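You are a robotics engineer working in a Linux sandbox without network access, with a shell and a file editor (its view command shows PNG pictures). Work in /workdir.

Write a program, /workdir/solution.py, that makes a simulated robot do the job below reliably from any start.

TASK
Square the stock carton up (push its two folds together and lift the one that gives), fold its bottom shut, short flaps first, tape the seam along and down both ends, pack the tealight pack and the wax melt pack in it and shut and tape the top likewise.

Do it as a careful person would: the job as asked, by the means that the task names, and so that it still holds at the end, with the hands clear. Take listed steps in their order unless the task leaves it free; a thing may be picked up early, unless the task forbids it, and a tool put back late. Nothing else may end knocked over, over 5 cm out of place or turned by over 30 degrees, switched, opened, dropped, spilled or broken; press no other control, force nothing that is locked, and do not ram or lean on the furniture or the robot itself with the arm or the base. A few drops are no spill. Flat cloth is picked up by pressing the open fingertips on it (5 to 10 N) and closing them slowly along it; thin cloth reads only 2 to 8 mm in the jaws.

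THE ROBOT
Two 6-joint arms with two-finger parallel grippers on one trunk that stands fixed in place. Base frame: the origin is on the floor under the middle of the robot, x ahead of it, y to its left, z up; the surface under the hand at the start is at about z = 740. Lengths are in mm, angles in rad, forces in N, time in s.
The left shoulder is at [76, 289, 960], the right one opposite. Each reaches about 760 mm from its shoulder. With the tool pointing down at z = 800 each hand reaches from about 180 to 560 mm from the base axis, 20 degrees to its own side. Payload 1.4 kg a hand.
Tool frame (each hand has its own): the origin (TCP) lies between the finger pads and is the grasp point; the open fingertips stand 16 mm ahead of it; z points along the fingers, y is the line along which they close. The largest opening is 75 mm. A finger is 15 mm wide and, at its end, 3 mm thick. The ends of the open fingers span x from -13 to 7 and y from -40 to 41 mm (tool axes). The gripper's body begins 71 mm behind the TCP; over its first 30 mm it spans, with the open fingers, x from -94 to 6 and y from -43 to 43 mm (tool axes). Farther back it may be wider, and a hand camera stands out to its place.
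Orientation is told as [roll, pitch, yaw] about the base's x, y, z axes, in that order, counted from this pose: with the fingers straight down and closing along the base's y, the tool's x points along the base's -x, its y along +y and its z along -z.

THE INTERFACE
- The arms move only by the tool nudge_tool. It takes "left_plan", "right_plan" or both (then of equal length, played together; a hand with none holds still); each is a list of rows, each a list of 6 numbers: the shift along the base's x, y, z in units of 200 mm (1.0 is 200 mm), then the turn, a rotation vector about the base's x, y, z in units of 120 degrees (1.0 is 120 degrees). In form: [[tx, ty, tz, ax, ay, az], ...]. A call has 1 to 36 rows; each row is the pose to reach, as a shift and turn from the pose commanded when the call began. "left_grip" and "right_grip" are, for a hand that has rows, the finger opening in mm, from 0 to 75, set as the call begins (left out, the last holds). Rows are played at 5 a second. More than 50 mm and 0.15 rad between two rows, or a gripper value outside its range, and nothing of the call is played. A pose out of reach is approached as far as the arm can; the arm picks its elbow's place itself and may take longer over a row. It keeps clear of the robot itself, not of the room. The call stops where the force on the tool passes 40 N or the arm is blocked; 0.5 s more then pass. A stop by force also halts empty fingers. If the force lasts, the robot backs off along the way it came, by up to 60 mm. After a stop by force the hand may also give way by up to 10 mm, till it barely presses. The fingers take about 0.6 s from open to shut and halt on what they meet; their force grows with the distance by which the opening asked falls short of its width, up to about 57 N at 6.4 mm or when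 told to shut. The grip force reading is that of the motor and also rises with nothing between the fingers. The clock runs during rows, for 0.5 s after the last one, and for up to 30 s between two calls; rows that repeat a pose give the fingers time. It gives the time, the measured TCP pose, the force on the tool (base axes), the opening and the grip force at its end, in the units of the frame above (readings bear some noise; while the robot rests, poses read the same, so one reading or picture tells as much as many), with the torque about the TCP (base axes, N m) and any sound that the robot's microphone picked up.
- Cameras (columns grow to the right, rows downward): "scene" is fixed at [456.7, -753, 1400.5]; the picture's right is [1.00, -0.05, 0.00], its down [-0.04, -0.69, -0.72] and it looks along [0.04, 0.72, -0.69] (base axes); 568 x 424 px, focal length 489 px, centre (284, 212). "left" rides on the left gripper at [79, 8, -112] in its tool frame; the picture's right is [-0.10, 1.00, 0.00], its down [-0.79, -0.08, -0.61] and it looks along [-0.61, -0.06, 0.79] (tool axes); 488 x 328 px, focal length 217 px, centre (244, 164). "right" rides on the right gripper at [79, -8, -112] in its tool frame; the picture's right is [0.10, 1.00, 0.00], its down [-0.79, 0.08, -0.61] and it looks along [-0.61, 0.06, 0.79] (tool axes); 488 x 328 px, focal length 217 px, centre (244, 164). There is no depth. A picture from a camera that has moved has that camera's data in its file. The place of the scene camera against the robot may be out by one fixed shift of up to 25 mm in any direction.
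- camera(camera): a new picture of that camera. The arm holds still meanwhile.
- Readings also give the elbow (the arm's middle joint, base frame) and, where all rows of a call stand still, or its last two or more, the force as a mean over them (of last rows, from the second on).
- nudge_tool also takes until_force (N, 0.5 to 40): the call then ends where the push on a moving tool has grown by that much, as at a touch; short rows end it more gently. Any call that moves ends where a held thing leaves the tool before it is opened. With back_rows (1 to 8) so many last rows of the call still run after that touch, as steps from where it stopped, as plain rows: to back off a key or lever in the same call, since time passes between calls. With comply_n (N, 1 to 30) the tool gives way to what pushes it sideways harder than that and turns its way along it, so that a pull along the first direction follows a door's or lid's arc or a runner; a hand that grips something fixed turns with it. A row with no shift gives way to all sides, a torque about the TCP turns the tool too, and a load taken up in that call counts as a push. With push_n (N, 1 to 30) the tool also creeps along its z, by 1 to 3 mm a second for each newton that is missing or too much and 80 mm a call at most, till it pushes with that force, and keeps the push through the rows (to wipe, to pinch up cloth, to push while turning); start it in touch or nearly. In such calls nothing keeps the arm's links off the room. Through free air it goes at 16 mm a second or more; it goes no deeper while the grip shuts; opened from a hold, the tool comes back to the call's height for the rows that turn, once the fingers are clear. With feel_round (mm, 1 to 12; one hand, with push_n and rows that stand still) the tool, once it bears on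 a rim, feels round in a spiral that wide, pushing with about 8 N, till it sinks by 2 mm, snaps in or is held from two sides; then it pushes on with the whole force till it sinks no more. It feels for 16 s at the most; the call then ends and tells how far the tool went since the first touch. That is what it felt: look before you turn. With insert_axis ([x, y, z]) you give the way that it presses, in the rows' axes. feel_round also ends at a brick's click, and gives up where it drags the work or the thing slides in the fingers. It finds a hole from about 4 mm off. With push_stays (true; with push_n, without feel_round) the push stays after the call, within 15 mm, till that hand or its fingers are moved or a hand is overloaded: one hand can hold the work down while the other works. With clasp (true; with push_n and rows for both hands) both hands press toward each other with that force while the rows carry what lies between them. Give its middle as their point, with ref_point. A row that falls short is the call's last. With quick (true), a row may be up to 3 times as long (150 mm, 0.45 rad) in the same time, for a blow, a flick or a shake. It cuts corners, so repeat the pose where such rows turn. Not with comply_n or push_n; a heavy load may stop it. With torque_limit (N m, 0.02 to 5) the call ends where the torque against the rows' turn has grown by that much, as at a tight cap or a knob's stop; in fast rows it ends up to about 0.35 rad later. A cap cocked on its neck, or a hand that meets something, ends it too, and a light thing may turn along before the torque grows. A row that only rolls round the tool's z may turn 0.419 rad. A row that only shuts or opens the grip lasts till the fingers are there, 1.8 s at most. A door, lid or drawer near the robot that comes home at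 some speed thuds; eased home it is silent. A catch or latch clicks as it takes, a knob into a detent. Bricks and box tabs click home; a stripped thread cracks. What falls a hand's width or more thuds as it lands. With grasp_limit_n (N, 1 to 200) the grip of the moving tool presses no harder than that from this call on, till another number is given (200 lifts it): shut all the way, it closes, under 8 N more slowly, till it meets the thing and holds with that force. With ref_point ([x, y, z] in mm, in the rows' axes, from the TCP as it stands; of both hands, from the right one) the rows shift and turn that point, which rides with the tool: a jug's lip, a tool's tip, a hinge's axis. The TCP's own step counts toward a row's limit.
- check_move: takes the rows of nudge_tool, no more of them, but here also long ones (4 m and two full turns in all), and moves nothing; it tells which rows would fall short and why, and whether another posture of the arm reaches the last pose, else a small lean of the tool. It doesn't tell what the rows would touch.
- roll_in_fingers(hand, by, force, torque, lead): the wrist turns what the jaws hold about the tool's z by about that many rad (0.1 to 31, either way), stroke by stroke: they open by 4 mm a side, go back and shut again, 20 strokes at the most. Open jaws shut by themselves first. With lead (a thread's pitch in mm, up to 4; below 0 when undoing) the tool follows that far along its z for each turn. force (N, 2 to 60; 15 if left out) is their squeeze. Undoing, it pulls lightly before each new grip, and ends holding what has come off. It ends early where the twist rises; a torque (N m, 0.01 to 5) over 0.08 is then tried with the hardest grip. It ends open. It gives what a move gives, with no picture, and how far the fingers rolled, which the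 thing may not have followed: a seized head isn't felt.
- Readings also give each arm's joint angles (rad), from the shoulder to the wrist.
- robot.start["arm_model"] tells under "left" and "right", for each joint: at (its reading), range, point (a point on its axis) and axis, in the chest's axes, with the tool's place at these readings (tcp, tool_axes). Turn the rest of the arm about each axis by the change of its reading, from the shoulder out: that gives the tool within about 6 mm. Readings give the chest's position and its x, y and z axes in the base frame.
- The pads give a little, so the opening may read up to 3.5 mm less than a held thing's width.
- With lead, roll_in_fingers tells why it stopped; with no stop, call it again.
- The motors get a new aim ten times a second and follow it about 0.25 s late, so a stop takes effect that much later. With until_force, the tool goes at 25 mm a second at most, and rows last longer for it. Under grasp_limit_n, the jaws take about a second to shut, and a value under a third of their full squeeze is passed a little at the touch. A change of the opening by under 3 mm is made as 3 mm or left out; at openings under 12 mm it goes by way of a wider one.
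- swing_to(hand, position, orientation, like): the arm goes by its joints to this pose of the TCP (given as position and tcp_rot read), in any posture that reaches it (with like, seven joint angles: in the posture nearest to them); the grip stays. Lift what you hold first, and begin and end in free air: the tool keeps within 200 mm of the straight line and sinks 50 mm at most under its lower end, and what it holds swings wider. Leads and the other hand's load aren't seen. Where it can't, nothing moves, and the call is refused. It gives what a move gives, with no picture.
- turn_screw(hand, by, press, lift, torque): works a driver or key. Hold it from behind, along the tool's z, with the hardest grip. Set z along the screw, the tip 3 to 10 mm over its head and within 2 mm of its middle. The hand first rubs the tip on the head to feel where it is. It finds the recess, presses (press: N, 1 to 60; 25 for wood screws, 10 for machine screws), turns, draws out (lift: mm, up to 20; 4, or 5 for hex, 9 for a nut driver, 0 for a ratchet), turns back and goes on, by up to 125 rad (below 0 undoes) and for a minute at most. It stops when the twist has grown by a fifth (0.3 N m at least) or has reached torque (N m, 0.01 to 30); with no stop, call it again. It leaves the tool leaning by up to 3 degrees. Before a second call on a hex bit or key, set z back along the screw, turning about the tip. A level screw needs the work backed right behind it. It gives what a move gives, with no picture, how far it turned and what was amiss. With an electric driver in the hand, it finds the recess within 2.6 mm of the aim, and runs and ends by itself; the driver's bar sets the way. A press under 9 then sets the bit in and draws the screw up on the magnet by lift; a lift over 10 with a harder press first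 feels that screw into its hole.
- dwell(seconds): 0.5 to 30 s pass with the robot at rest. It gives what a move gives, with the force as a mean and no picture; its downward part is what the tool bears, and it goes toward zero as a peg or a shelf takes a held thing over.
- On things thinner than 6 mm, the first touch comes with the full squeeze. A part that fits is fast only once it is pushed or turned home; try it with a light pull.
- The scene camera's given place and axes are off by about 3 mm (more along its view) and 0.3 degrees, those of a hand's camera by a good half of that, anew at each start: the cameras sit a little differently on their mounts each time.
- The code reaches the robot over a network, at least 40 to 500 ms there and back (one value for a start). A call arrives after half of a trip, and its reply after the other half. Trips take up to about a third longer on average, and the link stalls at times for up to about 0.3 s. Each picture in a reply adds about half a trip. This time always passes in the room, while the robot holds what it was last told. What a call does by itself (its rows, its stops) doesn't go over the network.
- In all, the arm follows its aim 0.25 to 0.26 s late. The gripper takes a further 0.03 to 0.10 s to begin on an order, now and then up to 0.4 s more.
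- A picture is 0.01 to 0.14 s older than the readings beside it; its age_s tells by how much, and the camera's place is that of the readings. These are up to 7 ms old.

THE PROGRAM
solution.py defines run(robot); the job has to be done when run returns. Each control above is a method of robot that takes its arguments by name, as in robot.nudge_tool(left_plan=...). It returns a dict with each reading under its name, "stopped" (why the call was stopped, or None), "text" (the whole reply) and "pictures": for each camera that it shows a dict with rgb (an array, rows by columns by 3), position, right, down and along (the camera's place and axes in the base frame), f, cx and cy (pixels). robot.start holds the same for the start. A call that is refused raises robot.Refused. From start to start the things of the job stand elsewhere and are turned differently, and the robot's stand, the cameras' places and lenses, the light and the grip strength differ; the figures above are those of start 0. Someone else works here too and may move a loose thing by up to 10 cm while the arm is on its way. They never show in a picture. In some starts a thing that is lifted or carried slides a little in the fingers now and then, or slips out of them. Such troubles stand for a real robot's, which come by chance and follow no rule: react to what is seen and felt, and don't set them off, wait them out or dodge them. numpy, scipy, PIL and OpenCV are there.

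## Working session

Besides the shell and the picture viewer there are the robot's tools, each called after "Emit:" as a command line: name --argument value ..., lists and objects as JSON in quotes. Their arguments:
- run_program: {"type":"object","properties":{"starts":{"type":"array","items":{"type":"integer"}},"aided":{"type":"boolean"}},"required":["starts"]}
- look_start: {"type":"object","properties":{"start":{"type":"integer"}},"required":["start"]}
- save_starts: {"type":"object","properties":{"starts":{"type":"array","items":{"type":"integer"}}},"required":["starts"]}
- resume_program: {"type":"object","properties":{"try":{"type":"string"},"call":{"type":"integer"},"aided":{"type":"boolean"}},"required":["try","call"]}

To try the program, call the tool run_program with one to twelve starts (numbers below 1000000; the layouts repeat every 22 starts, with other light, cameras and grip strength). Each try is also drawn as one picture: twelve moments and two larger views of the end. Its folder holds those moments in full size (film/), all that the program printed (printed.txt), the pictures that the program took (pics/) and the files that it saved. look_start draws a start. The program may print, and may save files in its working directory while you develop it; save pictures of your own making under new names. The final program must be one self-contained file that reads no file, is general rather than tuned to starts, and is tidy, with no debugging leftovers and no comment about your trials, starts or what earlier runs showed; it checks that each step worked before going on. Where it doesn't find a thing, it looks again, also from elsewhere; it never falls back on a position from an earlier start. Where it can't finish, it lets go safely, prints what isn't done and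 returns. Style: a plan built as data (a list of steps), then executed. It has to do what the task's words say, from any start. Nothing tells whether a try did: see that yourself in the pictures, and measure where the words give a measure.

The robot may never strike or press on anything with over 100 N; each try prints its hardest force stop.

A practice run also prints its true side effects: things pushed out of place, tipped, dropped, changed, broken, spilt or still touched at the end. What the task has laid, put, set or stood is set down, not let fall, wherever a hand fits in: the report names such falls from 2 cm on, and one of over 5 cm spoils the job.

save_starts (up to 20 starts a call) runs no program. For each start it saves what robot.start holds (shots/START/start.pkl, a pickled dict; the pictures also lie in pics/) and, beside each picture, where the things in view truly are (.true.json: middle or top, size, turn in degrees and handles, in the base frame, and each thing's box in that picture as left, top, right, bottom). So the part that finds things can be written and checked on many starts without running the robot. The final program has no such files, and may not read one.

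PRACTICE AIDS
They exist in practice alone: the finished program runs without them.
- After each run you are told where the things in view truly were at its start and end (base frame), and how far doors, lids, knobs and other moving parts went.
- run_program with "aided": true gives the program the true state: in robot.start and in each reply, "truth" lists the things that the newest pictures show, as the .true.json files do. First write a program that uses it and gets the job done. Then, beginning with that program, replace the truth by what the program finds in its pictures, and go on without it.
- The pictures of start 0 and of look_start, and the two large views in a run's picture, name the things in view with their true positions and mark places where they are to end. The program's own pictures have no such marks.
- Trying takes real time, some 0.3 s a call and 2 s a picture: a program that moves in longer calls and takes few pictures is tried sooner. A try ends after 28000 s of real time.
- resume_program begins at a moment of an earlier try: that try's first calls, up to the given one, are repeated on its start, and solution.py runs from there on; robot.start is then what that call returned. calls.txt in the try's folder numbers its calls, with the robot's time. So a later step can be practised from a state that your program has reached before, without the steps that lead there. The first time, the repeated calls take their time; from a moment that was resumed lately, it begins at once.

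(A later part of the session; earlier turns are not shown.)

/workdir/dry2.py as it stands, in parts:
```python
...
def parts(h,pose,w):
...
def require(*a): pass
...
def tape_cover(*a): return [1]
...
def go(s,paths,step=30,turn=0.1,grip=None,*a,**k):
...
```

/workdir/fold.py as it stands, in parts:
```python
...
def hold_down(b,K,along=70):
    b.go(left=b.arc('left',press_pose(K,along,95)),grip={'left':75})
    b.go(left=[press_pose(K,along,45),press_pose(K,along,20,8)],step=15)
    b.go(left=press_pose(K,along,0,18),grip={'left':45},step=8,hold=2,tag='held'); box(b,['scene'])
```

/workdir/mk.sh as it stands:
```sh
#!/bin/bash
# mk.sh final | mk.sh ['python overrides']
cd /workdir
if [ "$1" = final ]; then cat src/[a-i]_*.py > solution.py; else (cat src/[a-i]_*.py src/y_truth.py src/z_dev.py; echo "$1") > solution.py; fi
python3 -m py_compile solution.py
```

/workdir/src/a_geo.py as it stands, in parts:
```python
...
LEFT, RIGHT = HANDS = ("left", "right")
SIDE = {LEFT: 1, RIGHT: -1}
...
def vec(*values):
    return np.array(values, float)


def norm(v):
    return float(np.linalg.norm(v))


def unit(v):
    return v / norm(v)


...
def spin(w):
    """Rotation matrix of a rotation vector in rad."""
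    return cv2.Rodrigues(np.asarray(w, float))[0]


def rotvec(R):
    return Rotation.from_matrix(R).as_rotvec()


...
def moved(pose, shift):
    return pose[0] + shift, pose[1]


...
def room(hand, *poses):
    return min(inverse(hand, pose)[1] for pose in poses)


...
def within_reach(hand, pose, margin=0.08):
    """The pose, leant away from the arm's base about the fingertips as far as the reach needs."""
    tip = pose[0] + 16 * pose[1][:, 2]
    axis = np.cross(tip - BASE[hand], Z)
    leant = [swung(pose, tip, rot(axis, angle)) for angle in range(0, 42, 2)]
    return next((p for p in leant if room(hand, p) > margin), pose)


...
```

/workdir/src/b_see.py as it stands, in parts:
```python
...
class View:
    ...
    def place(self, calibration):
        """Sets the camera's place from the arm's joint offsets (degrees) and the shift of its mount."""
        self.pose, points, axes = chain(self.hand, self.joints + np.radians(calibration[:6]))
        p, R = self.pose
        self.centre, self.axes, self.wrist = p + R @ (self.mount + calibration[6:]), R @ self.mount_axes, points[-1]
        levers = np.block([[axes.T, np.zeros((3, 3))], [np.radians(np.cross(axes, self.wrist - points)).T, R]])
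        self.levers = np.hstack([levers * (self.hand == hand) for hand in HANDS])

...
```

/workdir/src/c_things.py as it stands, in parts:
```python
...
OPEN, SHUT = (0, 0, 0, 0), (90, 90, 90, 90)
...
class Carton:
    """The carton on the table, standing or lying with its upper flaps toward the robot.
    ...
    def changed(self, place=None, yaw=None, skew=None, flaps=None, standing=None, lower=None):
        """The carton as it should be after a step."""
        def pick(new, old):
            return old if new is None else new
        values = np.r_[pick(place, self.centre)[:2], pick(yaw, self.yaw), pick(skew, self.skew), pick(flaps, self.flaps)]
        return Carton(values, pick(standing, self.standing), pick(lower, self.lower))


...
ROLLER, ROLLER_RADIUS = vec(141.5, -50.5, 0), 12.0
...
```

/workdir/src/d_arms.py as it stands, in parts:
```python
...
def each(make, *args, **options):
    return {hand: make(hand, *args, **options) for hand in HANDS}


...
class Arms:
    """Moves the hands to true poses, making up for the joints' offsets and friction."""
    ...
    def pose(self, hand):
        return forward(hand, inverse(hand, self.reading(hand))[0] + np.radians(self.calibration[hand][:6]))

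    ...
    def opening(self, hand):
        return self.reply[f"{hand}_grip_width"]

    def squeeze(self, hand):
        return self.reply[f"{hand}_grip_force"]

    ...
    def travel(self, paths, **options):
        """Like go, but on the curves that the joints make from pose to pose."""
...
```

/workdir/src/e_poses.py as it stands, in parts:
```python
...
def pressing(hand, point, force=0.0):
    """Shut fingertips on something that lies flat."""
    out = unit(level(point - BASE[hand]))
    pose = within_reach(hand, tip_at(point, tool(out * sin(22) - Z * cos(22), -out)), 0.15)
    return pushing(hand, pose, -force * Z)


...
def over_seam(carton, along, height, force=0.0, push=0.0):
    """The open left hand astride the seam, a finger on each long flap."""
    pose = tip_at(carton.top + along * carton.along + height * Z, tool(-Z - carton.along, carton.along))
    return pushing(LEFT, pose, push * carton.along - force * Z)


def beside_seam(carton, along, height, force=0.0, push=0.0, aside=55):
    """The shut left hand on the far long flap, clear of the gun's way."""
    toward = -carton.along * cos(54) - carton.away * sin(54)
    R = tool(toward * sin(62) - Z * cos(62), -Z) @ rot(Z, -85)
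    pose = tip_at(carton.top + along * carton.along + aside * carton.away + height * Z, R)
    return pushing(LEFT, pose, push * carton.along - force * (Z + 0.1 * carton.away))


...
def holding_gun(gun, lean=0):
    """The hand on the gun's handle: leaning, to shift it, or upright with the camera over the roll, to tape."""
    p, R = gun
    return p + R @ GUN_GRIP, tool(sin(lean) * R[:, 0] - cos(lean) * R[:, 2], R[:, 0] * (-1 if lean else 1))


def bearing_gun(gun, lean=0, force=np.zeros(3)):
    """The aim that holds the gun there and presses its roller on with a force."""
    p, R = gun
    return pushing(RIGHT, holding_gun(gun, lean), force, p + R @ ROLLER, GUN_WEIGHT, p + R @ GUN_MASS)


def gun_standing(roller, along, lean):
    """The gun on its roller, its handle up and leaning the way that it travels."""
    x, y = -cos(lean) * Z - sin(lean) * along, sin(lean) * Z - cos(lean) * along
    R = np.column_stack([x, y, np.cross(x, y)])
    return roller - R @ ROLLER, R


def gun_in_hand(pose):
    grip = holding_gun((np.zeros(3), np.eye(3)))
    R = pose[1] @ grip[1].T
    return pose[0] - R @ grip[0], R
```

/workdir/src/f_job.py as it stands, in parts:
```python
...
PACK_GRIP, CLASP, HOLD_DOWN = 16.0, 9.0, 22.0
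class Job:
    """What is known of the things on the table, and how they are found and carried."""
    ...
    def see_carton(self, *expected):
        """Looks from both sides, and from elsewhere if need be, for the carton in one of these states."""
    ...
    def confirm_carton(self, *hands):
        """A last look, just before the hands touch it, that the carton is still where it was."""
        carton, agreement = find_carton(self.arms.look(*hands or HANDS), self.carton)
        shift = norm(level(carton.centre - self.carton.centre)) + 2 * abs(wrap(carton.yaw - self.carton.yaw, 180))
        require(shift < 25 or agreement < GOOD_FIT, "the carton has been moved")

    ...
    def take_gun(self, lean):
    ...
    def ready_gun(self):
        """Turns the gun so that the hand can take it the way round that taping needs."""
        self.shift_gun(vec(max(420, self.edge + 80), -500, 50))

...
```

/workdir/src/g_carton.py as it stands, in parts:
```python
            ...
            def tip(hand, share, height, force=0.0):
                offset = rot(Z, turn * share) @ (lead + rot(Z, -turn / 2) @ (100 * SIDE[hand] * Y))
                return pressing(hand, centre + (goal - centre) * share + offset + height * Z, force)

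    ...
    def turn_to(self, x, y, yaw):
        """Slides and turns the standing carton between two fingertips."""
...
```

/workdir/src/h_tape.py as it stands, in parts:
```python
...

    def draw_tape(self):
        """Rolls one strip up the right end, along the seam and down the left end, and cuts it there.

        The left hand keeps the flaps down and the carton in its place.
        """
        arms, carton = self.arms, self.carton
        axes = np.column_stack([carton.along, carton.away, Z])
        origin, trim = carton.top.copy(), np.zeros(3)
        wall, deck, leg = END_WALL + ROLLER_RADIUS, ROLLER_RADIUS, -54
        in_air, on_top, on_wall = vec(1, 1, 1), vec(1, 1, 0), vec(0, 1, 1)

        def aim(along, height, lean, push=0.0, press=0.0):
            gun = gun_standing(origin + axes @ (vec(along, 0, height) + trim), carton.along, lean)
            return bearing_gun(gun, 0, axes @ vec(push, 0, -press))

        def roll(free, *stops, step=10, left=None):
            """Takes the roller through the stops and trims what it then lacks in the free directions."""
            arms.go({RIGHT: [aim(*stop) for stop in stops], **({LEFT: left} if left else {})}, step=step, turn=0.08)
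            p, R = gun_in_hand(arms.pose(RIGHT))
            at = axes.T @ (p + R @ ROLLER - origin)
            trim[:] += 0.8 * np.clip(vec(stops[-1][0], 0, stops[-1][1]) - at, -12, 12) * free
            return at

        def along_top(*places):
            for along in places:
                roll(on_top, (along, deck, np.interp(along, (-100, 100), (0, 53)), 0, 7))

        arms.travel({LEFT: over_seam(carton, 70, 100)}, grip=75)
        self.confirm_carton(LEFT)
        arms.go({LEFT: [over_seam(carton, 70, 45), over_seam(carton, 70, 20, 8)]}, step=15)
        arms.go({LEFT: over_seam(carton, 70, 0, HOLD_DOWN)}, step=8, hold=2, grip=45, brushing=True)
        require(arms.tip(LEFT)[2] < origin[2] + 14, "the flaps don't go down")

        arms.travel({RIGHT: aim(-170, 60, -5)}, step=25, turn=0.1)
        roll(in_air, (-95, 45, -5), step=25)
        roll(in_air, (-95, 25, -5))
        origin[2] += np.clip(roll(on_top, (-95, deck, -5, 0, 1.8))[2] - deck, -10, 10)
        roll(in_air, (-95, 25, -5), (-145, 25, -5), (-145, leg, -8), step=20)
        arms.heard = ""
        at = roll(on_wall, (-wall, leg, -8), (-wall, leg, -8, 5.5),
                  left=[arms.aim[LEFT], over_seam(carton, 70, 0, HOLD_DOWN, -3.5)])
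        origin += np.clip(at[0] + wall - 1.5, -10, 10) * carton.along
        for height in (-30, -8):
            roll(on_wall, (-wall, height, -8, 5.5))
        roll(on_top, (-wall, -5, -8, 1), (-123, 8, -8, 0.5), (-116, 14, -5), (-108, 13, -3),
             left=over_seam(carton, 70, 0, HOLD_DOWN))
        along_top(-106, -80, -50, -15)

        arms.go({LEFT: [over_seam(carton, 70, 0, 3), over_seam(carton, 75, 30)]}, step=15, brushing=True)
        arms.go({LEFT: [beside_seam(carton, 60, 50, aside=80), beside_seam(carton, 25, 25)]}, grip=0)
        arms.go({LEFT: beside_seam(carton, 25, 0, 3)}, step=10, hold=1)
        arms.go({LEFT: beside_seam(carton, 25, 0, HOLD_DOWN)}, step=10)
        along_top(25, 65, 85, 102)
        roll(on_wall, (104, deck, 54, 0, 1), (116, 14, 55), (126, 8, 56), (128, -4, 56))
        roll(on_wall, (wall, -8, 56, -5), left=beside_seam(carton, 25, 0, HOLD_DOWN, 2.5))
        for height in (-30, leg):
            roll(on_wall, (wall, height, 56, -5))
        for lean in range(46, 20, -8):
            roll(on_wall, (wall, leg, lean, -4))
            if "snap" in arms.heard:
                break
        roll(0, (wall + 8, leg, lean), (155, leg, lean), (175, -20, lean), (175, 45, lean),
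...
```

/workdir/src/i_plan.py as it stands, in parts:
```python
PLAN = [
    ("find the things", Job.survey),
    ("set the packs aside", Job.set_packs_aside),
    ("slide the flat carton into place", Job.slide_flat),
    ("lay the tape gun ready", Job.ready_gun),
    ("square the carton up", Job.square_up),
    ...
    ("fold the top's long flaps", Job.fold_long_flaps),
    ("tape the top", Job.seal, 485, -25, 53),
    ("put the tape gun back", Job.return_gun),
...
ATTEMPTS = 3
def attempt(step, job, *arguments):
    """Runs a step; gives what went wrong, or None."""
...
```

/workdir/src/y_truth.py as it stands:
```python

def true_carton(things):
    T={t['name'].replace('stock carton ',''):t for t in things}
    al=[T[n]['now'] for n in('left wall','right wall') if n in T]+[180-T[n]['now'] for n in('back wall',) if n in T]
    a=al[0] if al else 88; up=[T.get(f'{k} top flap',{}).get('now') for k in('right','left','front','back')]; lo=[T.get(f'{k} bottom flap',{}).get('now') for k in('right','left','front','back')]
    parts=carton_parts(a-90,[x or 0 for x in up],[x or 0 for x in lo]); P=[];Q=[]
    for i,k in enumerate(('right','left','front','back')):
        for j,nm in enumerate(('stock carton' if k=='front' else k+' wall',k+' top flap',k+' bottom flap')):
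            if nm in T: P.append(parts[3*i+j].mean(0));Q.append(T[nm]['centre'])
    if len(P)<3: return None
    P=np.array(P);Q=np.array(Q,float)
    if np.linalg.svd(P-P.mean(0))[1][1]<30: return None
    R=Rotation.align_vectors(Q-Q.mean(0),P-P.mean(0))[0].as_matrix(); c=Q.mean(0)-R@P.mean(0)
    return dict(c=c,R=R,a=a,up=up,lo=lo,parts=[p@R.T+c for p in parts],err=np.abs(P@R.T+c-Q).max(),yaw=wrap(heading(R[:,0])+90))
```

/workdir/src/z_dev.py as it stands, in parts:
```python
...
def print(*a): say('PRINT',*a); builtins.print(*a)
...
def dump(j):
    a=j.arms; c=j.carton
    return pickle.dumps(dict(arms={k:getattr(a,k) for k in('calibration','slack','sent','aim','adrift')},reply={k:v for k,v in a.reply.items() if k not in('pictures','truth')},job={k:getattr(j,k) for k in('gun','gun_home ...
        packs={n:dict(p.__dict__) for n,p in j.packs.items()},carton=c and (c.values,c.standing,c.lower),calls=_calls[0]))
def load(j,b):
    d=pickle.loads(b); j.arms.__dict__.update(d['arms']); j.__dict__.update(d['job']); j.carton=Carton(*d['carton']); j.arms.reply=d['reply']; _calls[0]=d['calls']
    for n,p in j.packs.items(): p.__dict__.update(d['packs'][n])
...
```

```bash
cd /workdir && cat > /tmp/exp1.py <<'E'
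def run(robot):
    rng=np.random.default_rng(0); a=Arms(robot); out=[]
    def cart(x,y,yaw,lower=OPEN): return Carton([x,y,yaw,0,*SHUT],True,lower)
    c0=cart(440,-70,0); c1=cart(475,-75,56); c2=cart(485,-25,53,SHUT); c3=cart(440,85,0,SHUT)
    def gun(c,al,h,lean,push=0,press=0): return bearing_gun(gun_standing(c.top+al*c.along+h*Z,c.along,lean),0,push*c.along-press*Z)
    B=[]
    for c in (c0,c3):
        for ang,f in ((0,1),(45,6.5),(90,10)): B.append(each(at_long_flap,c,ang,f))
    for c in (c1,c2):
        B.append({LEFT:over_seam(c,75,30),RIGHT:gun(c,-15,12,22,0,7)})
        B.append({LEFT:beside_seam(c,60,50,aside=80),RIGHT:gun(c,-15,12,22,0,7)})
        B.append({LEFT:beside_seam(c,25,0,22),RIGHT:gun(c,116,14,55)})
    B.append(each(lambda h:pressing(h,vec(500,-120+80*SIDE[h],820))))
    for k,b in enumerate(B):
        for rep in range(6):
            P={h:(b[h][0]+rng.normal(0,12,3)*(rep>0),spin(rng.normal(0,0.07,3)*(rep>0))@b[h][1]) for h in HANDS}
            d=unit(vec(0,1,0)+rng.normal(0,0.25,3)*(rep>0))
            rows=[{LEFT:moved(P[LEFT],s*d/2),RIGHT:moved(P[RIGHT],-s*d/2)} for s in np.arange(100,-110,-6.0)]
            plans={f"{h}_plan":[[*map(float,(r[h][0]-p)/200),*map(float,np.degrees(rotvec(r[h][1]@R.T))/120)] for r in rows] for h,(p,R) in a.sent.items()}
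            try: t=robot.check_move(**plans)['text']
            except robot.Refused as e: t='REF '+str(e)
            out.append((k,rows,t))
    pickle.dump(out,open('cm.pkl','wb'))
E
./mk.sh "$(cat /tmp/exp1.py)"
```

```text
(no output)
```

Emit:
run_program --starts '[9]' --aided true

```text
start 9: the program ran to its end; ended at 8 s after 78 calls; force stops 0; side effects: none; picture: runs/054_start9/film.png
truly, at the start (base frame, mm): stock carton middle [473.0, -70.0, 742.0], turned -90.0 degrees; tealight pack middle [422.0, 255.0, 760.0], turned 95.0 degrees; stock carton inside top [428.0, -70.0, 823.0], turned -90.0 degrees; wax melt pack middle [617.0, 223.0, 758.0], turned -167.0 degrees; blue tape gun middle [502.0, -491.0, 769.0], turned 10.0 degrees; stock carton back bottom flap middle [382.0, -230.0, 751.0], turned to 0.0 degrees (shut 90.0, open 0.0); stock carton back wall middle [473.0, -230.0, 751.0], turned to 178.0 degrees (shut 90.0, open 0.0); stock carton back top flap middle [564.0, -230.0, 751.0], turned to 0.0 degrees (shut 90.0, open 0.0)
truly, at the end (base frame, mm): stock carton middle [473.0, -70.0, 742.0], turned -90.0 degrees; tealight pack middle [422.0, 255.0, 760.0], turned 95.0 degrees; stock carton inside top [428.0, -70.0, 823.0], turned -90.0 degrees; wax melt pack middle [617.0, 223.0, 758.0], turned -167.0 degrees; blue tape gun middle [502.0, -491.0, 769.0], turned 10.0 degrees; stock carton back bottom flap middle [382.0, -230.0, 751.0], turned to 0.0 degrees (shut 90.0, open 0.0); stock carton back wall middle [473.0, -230.0, 751.0], turned to 178.0 degrees (shut 90.0, open 0.0); stock carton back top flap middle [564.0, -230.0, 751.0], turned to 0.0 degrees (shut 90.0, open 0.0)
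truly, parts that move: stock carton back bottom flap turns from 90 (shut) to 0 (open) degrees: 0 at the start, 0 to 0 on the way, 0 at the end; stock carton back wall turns from 90 (shut) to 0 (open) degrees: 178 at the start, 178 to 178 on the way, 178 at the end; stock carton back top flap turns from 90 (shut) to 0 (open) degrees: 0 at the start, 0 to 0 on the way, 0 at the end
```

```bash
cd /workdir && python3 -c "
import pickle,glob
o=pickle.load(open(sorted(glob.glob('runs/*/cm.pkl'))[-1],'rb'))
for k,r,t in o[:2]+o[36:37]: print(k,t[:900]); print()
"
```

```text
0 every row is in reach

0 every row is in reach

6 every row is in reach
```

```bash
cd /workdir && python3 -c "
import pickle,glob,collections
o=pickle.load(open(sorted(glob.glob('runs/*/cm.pkl'))[-1],'rb'))
print(collections.Counter(t[:40] for k,r,t in o))
for k,r,t in o:
    if 'every row' not in t: print(k,t[:500]); break
"
```

```text
Counter({'every row is in reach': 70, 'left hand would fall short: row 32, 33, ': 2, 'right hand would fall short: row 17, 18,': 1, 'left hand would fall short: row 20 (row ': 1, 'left hand would fall short: row 9, 10, 1': 1, 'left hand would fall short: row 19, 20, ': 1, 'left hand would fall short: row 23, 24, ': 1, 'left hand would fall short: row 31, 32, ': 1})
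0 right hand would fall short: row 17, 18, 19, 20, 21, 22, 23, 24, 25, 26, 27, 28, 29, 30, 31, 32, 33, 34, 35 (row 17: the arm can't take that pose from this posture; short by 4.0 mm and 0.0 rad; no clear posture reaches the last pose from here; it does with the tool turned by [0.192, -0.175, -0.052] rad about the base axes)
```

```bash
cd /workdir && python3 -c "
import pickle,glob,collections,re
o=pickle.load(open(sorted(glob.glob('runs/*/cm.pkl'))[-1],'rb'))
for k,r,t in o:
    if 'every row' not in t: print(k,re.findall(r'\(row \d+: [^;]*',t))
"; grep -h "other arm" runs/*/out.txt | cut -c1-250 | head -20
```

```text
0 ["(row 17: the arm can't take that pose from this posture"]
9 ['(row 20: the arm would meet the other arm']
12 ["(row 32: the arm can't take that pose from this posture"]
12 ["(row 9: the arm can't take that pose from this posture"]
12 ['(row 32: the arm would meet the other arm']
12 ["(row 19: the arm can't take that pose from this posture"]
12 ["(row 23: the arm can't take that pose from this posture"]
12 ["(row 31: the arm can't take that pose from this posture"]
     > right hand out of reach, approached as far as the arm can: row 2 (row 2: the arm would meet the other arm; short by 4.0 mm and 0.07 rad)
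     > right hand out of reach, approached as far as the arm can: row 7 (row 7: the arm would meet the other arm; short by 6.0 mm and 0.0 rad)
     > right hand out of reach, approached as far as the arm can: row 5 (row 5: the arm would meet the other arm; short by 6.0 mm and 0.017 rad)
     > right hand out of reach, approached as far as the arm can: row 8 (row 8: the arm would meet the other arm; short by 3.0 mm and 0.0 rad)
  . draw_tape:1337 c163 t307 |L(409,-25,960) e(0,0,0) F(0,1,-2) w44.8/0 left hand out of reach, approached as far as the arm can: row 13 (row 13: the arm would meet the other arm; short by 8.0 mm and 0.017 rad)
  . back_off:1384 c164 t308 |L(409,-25,961) e(0,0,0) F(0,-0,-3) w59.9/0 left hand out of reach, approached as far as the arm can: row 1 (row 1: the arm would meet the other arm; short by 11.0 mm and 0.017 rad)
```

```bash
cd /workdir && cat > dm.py <<'E'
import sys; sys.argv=sys.argv[:1]+[]
exec(open('/workdir/dry2.py').read())
def near(A,B): return min((round(float(np.linalg.norm(q[:,None]-p[None],axis=2).min()-r-s)),a,b) for a,(q,r) in A.items() for b,(p,s) in B.items())
def cart(x,y,yaw,lower=OPEN,flaps=SHUT): return Carton([x,y,yaw,0,*flaps],True,lower)
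def gunat(c,al,h,lean): return gun_standing(c.top+al*c.along+h*Z,c.along,lean)
E
cat > /tmp/t.py <<'E'
exec(open('/workdir/dm.py').read())
for c in (cart(475,-75,56),cart(485,-25,53,SHUT)):
  for al,lean in((-15,22),(-30,18),(-30,12),(-45,14),(-45,8),(-60,8)):
    g=gunat(c,al,12,lean); o=[]
    for L,w in((over_seam(c,70,0),45),(over_seam(c,75,30),45),(over_seam(c,95,20),45),(beside_seam(c,60,50,aside=80),0),(beside_seam(c,25,25),0),(beside_seam(c,25,0,22),0)):
        o.append((near(parts(LEFT,L,w),parts(RIGHT,holding_gun(g),22)),near(parts(LEFT,L,w),parts(RIGHT,bearing_gun(g,0,-7*Z),22))[0]))
    print(al,lean,'room %.2f'%room(RIGHT,bearing_gun(g,0,-7*Z)),[(a[0],b) for a,b in o],o[1][0][1:])
E
python3 /tmp/t.py
```

```text
-15 22 room 0.92 [(47, 33), (34, 18), (49, 35), (135, 122), (122, 100), (186, 171)] ('body', 'body')
-30 18 room 0.86 [(67, 53), (50, 39), (70, 58), (149, 136), (133, 113), (199, 185)] ('body', 'body')
-30 12 room 0.81 [(85, 69), (67, 57), (89, 78), (160, 148), (142, 125), (210, 198)] ('body', 'body')
-45 14 room 0.79 [(89, 73), (73, 64), (95, 85), (164, 150), (144, 127), (214, 201)] ('body', 'body')
-45 8 room 0.74 [(105, 93), (92, 84), (114, 105), (173, 164), (153, 140), (226, 215)] ('body', 'body')
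-60 8 room 0.72 [(116, 105), (105, 98), (127, 119), (181, 173), (159, 145), (236, 225)] ('body', 'body')
-15 22 room 0.81 [(47, 34), (34, 19), (49, 37), (135, 124), (122, 101), (175, 163)] ('body', 'body')
-30 18 room 0.87 [(67, 52), (50, 40), (70, 58), (149, 136), (133, 113), (188, 176)] ('body', 'body')
-30 12 room 0.88 [(85, 68), (67, 57), (89, 77), (160, 147), (142, 125), (199, 187)] ('body', 'body')
-45 14 room 0.88 [(89, 72), (73, 63), (95, 84), (164, 149), (144, 127), (203, 191)] ('body', 'body')
-45 8 room 0.89 [(105, 91), (92, 83), (114, 104), (173, 162), (153, 139), (215, 204)] ('body', 'body')
-60 8 room 0.90 [(116, 103), (105, 96), (127, 118), (181, 171), (159, 145), (224, 213)] ('body', 'body')
```

```bash
cd /workdir && cat > /tmp/t.py <<'E'
exec(open('/workdir/dm.py').read())
def plat(h,pose,w=22): return min(np.maximum(q[:,0]-170,q[:,2]-880).min()-r for q,r in parts(h,pose,w).values())
def margins(c,L=55):
    R=[(-145,-54,-8,0,0),(-125.5,-54,-8,5.5,0),(-125.5,-8,-8,5.5,0),(-170,60,-5,0,0),(-106,12,0,0,7),(-25,12,10,0,7),(25,12,27,0,7),(102,12,L-2,0,7),(126,8,L,0,0),(125.5,-8,L,-5,0),(125.5,-54,L,-5,0),(125.5,-54,38,-4,0),(125.5,-54,30,-4,0),(155,-54,30,0,0),(175,45,30,0,0)]
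    A=[bearing_gun(gunat(c,*r[:3]),0,r[3]*c.along-r[4]*Z) for r in R]
    rm=[room(RIGHT,a) for a in A]; pl=[plat(RIGHT,a) for a in A[8:]]
    lr=min(room(LEFT,over_seam(c,70,0,22),over_seam(c,70,0,22,-3.5),over_seam(c,70,100)),room(LEFT,beside_seam(c,25,0,22,2.5),beside_seam(c,60,50,aside=80),beside_seam(c,60,90,aside=130)))
    lp=min(plat(LEFT,over_seam(c,70,0,22,-3.5),45),plat(LEFT,over_seam(c,70,0),45))
    ar=min(near(parts(LEFT,beside_seam(c,25,0,f,0),0),parts(RIGHT,a,22))[0] for f in (0,22) for a in A[7:11:1])
    return min(rm),int(np.argmin(rm)),min(pl),lr,lp,ar
for low in (SHUT,OPEN):
  res=[]
  for x in (470,490,510,530):
    for y in (-110,-80,-50,-20,10,40):
        for yaw in (40,46,52,58):
            m=margins(cart(x,y,yaw,low)); res.append((min(m[0]/0.15,m[2]/40,m[3]/0.12,m[4]/40,m[5]/65),x,y,yaw,np.round(m,2).tolist()))
  for r in sorted(res,reverse=True)[:7]: print('%.2f'%r[0],*r[1:])
  print(np.round(margins(cart(*((485,-25,53) if low==SHUT else (475,-75,56)),low)),2).tolist())
E
time python3 /tmp/t.py
```

```text
0.98 490 40 58 [0.22, 10.0, 49.43, 0.22, 50.76, 64.0]
0.96 510 10 58 [0.14, 3.0, 49.05, 0.2, 71.4, 67.0]
0.95 490 10 58 [0.14, 10.0, 48.38, 0.38, 53.31, 75.0]
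0.91 470 -20 52 [0.17, 10.0, 36.56, 0.24, 49.84, 66.0]
0.83 470 10 58 [0.14, 10.0, 33.22, 0.46, 35.37, 85.0]
0.81 470 40 58 [0.21, 10.0, 34.13, 0.29, 32.57, 76.0]
0.74 510 40 58 [0.11, 3.0, 50.11, 0.1, 69.08, 53.0]
[0.14, 10.0, 47.49, 0.18, 61.57, 66.0]
1.20 470 -50 58 [0.18, 3.0, 97.54, 0.44, 48.34, 94.0]
1.14 470 -80 58 [0.17, 3.0, 97.56, 0.48, 51.19, 106.0]
1.14 470 -20 58 [0.17, 3.0, 97.85, 0.32, 45.46, 81.0]
1.04 470 10 58 [0.16, 3.0, 98.43, 0.16, 42.57, 69.0]
0.99 470 -110 58 [0.15, 3.0, 98.01, 0.49, 53.98, 109.0]
0.71 470 -110 52 [0.36, 3.0, 94.95, 0.09, 65.42, 93.0]
0.55 470 -80 52 [0.39, 3.0, 95.02, 0.07, 62.73, 80.0]
[0.2, 3.0, 97.14, 0.29, 58.85, 94.0]
real	0m5.857s
user	0m6.008s
sys	0m0.035s
```

```bash
cd /workdir && python3 - <<'E'
import re
p='src/h_tape.py'; s=open(p).read()
old=s[s.index('    def draw_tape(self):'):s.index('        arms, carton = self.arms, self.carton\n        axes')]
new='''    def hold_down(self):
        arms, carton = self.arms, self.carton
        arms.travel({LEFT: over_seam(carton, 70, 100)}, grip=75)
        self.confirm_carton(LEFT)
        arms.go({LEFT: [over_seam(carton, 70, 45), over_seam(carton, 70, 20, 8)]}, step=15)
        arms.go({LEFT: over_seam(carton, 70, 0, HOLD_DOWN)}, step=8, hold=2, grip=45, brushing=True)
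        require(arms.tip(LEFT)[2] < carton.top[2] + 14, "the flaps don't go down")

    def draw_tape(self):
        """Rolls one strip up the right end, along the seam and down the left end, and cuts it there.

        The left hand keeps the flaps down and the carton in its place.
        """
'''
s=s.replace(old,new)
a=s.index('        arms.travel({LEFT: over_seam(carton, 70, 100)}, grip=75)\n        self.confirm_carton(LEFT)',s.index('def along_top'))
b=s.index('        roll(in_air, (-95, 45, -5), step=25)')
s=s[:a]+s[b:]
s=s.replace('np.interp(along, (-100, 100), (0, 53))','np.interp(along, (-100, -25, 100), (0, 10, 52))')
s=s.replace('(-95, deck, -5, 0, 1.8)','(-95, deck, -5, 0, 1.3)')
s=s.replace('along_top(-106, -80, -50, -15)','along_top(-106, -80, -52, -25)')
s=s.replace('over_seam(carton, 75, 30)]','over_seam(carton, 85, 28)]')
s=s.replace('along_top(25, 65, 85, 102)','along_top(0, 30, 60, 85, 102)')
a=s.index('        roll(on_wall, (104, deck, 54')
s=s[:a]+'''        roll(on_wall, (104, deck, 53, 0, 1), (116, 14, 54), (126, 8, 55), (128, -4, 55))
        roll(on_wall, (wall, -8, 55, -5), left=beside_seam(carton, 25, 0, HOLD_DOWN, 2.5))
        for height in (-30, leg):
            roll(on_wall, (wall, height, 55, -5))
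        arms.heard = ""
        for lean in (46, 39, 32, 25):
            roll(on_wall, (wall, leg, lean, -4))
            if "snap" in arms.heard:
                break
        roll(0, (wall + 8, leg, lean), (155, leg, lean), (175, -20, lean), (175, 45, lean),
             left=beside_seam(carton, 25, 0, HOLD_DOWN), step=15)
        arms.go({LEFT: [beside_seam(carton, 25, 0, 2), beside_seam(carton, 25, 40), beside_seam(carton, 60, 90, aside=130)]},
                step=15)

    def seal(self, x, y, yaw):
        """Tapes the carton, turned so that both arms reach along its seam, and looks the strip over."""
        self.ready_gun()
        self.turn_to(x, y, yaw)
        self.hold_down()
        self.take_gun(0)
        arms, carton, lay_gun = self.arms, self.carton, self.set_down
        start = bearing_gun(gun_standing(carton.top - 170 * carton.along + 70 * Z, carton.along, -5))

        def carry_back():
            p, R = gun_in_hand(arms.pose(RIGHT))
            roller = p + R @ ROLLER - carton.top
            p = p + np.copysign(40, roller @ carton.along) * carton.along * (roller[2] < 0)
            arms.go({RIGHT: [bearing_gun((p + up * Z, R)) for up in (0, max(0, 70 - roller[2]))]}, step=15)
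            arms.travel({RIGHT: start}, step=25, turn=0.1)
            self.set_down = lay_gun
            lay_gun()

        arms.travel({RIGHT: start}, step=25, turn=0.1)
        self.set_down = carry_back
        self.draw_tape()
        carry_back()
        self.see_carton(carton.changed(flaps=SHUT))
        self.turn_to(x, y, 0)
        cover = tape_cover(self.see_carton(), self.carton)
        require(min(cover) > 0.7 and min(self.carton.flaps) > 75, "the tape doesn't hold the seam and both ends")

    # ------------------------------------------------------------ leaving off

    def back_off(self):
        """Sets down what is held, lets go of the carton and draws the hands back."""
        arms = self.arms
        holding = [hand for hand in HANDS if self.set_down and arms.opening(hand) > 12 and arms.squeeze(hand) > 8]
        if holding:
            self.set_down()
        self.set_down = None
        for hand in set(HANDS) - set(holding):
            p, R = arms.pose(hand)
            arms.go({hand: (p, R)}, grip=min(75, arms.opening(hand) + 15), hold=2, brushing=True, grasp_limit_n=200)
            arms.go({hand: [within_reach(hand, (p - 50 * R[:, 2] + up * Z, R)) for up in (10, 70)]}, step=20, brushing=True)

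    def clear_hands(self):
        self.arms.travel(each(resting))
'''
s=s.replace('''        arms.heard = ""
        at = roll''','''        at = roll''')
open(p,'w').write(s)
p='src/i_plan.py'; s=open(p).read()
s=s.replace('485, -25, 53','488, -5, 56')
s=s[:s.index('def run(robot)')]+'''def carry_out(job, name, step, *arguments):
    """Tries a step till it has worked, and after each failure sees how things stand; tells whether it did."""
    for _ in range(ATTEMPTS):
        trouble = attempt(step, job, *arguments)
        if trouble is None:
            return True
        print(f"Could not {name}: {trouble}")
        if all(attempt(Job.back_off, job) for _ in range(ATTEMPTS)):
            return False
        if job.carton is not None:
            attempt(Job.see_carton, job)
    attempt(Job.return_gun, job)
    return False


def run(robot):
    job = Job(robot)
    for index, entry in enumerate(PLAN):
        if not carry_out(job, *entry):
            print("Not done:", "; ".join(name for name, *_ in PLAN[index:]))
            break
    if job.set_down is None:
        attempt(Job.clear_hands, job)
'''
open(p,'w').write(s)
E
GAP=60 python3 dry2.py 9 | grep -E '^9 +(8|16) |calls' | cut -c1-200; ./mk.sh "ATTEMPTS=1;LAST=17;RESUME=('051_start9',8);TRUST_TAPE=True"
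```

```text
9  8 draw_tape:arms.go({LEFT: [over_seam(carton, 70, 0, 3), over_seam(carto {'arms': 59}
9 16 draw_tape:arms.go({LEFT: [over_seam(carton, 70, 0, 3), over_seam(carto {'arms': 57}
9 16 draw_tape:roll(on_wall, (wall, height, 55, -5)) {'r reachq3-': 2, 'r motor-platform': 12}
9 calls 282 rows 2503
```

Emit:
resume_program --try "051_start9" --call 129 --aided true

```text
start 9: the program ran to its end; ended at 593 s after 187 calls; force stops 0; side effects: none; picture: runs/055_start9/film.png
truly, at the start (base frame, mm): stock carton middle [473.0, -70.0, 742.0], turned -90.0 degrees; tealight pack middle [422.0, 255.0, 760.0], turned 95.0 degrees; stock carton inside top [428.0, -70.0, 823.0], turned -90.0 degrees; wax melt pack middle [617.0, 223.0, 758.0], turned -167.0 degrees; blue tape gun middle [502.0, -491.0, 769.0], turned 10.0 degrees; stock carton back bottom flap middle [382.0, -230.0, 751.0], turned to 0.0 degrees (shut 90.0, open 0.0); stock carton back wall middle [473.0, -230.0, 751.0], turned to 178.0 degrees (shut 90.0, open 0.0); stock carton back top flap middle [564.0, -230.0, 751.0], turned to 0.0 degrees (shut 90.0, open 0.0)
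truly, at the end (base frame, mm): stock carton middle [526.0, 96.0, 792.0], turned -84.0 degrees; tealight pack middle [481.0, 96.0, 767.0], turned 104.0 degrees; stock carton left top flap middle [437.0, 161.0, 854.0], turned to 69.0 degrees (shut 90.0, open 0.0); stock carton back top flap middle [364.0, 79.0, 884.0], turned to 1.0 degrees (shut 90.0, open 0.0); stock carton left wall middle [433.0, 199.0, 792.0], turned to 89.9 degrees (shut 90.0, open 0.0); stock carton back wall middle [363.0, 79.0, 792.0], turned to 90.1 degrees (shut 90.0, open 0.0); stock carton front top flap middle [526.0, 96.0, 884.0], turned to 0.4 degrees (shut 90.0, open 0.0); stock carton right top flap middle [452.0, 14.0, 853.0], turned to 69.7 degrees (shut 90.0, open 0.0); blue tape gun middle [502.0, -495.0, 769.0], turned 9.0 degrees; stock carton right wall middle [456.0, -24.0, 792.0], turned to 89.9 degrees (shut 90.0, open 0.0); stock carton right bottom flap middle [452.0, 17.0, 746.0], turned to 89.9 degrees (shut 90.0, open 0.0)
truly, parts that move: stock carton back bottom flap turns from 90 (shut) to 0 (open) degrees: 0 at the start, 0 to 90.5 on the way, 90.1 at the end; stock carton back wall turns from 90 (shut) to 0 (open) degrees: 178 at the start, 90.1 to 178 on the way, 90.1 at the end; stock carton back top flap turns from 90 (shut) to 0 (open) degrees: 0 at the start, -0.8 to 7.5 on the way, 1 at the end; stock carton right wall turns from 90 (shut) to 0 (open) degrees: 88.4 at the start, 87.6 to 89.9 on the way, 89.9 at the end; stock carton right bottom flap turns from 90 (shut) to 0 (open) degrees: 96.4 at the start, 89.9 to 96.4 on the way, 89.9 at the end; stock carton front bottom flap turns from 90 (shut) to 0 (open) degrees: 47.1 at the start, 47.1 to 90.4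 on the way, 90.1 at the end; stock carton right top flap turns from 90 (shut) to 0 (open) degrees: -0 at the start, -16.9 to 128.9 on the way, 69.7 at the end; stock carton left wall turns from 90 (shut) to 0 (open) degrees: 88.4 at the start, 87.6 to 89.9 on the way, 89.9 at the end
Could not fold the top's long flaps: the long flaps are not folded in
Not done: fold the top's long flaps; tape the top; put the tape gun back
```

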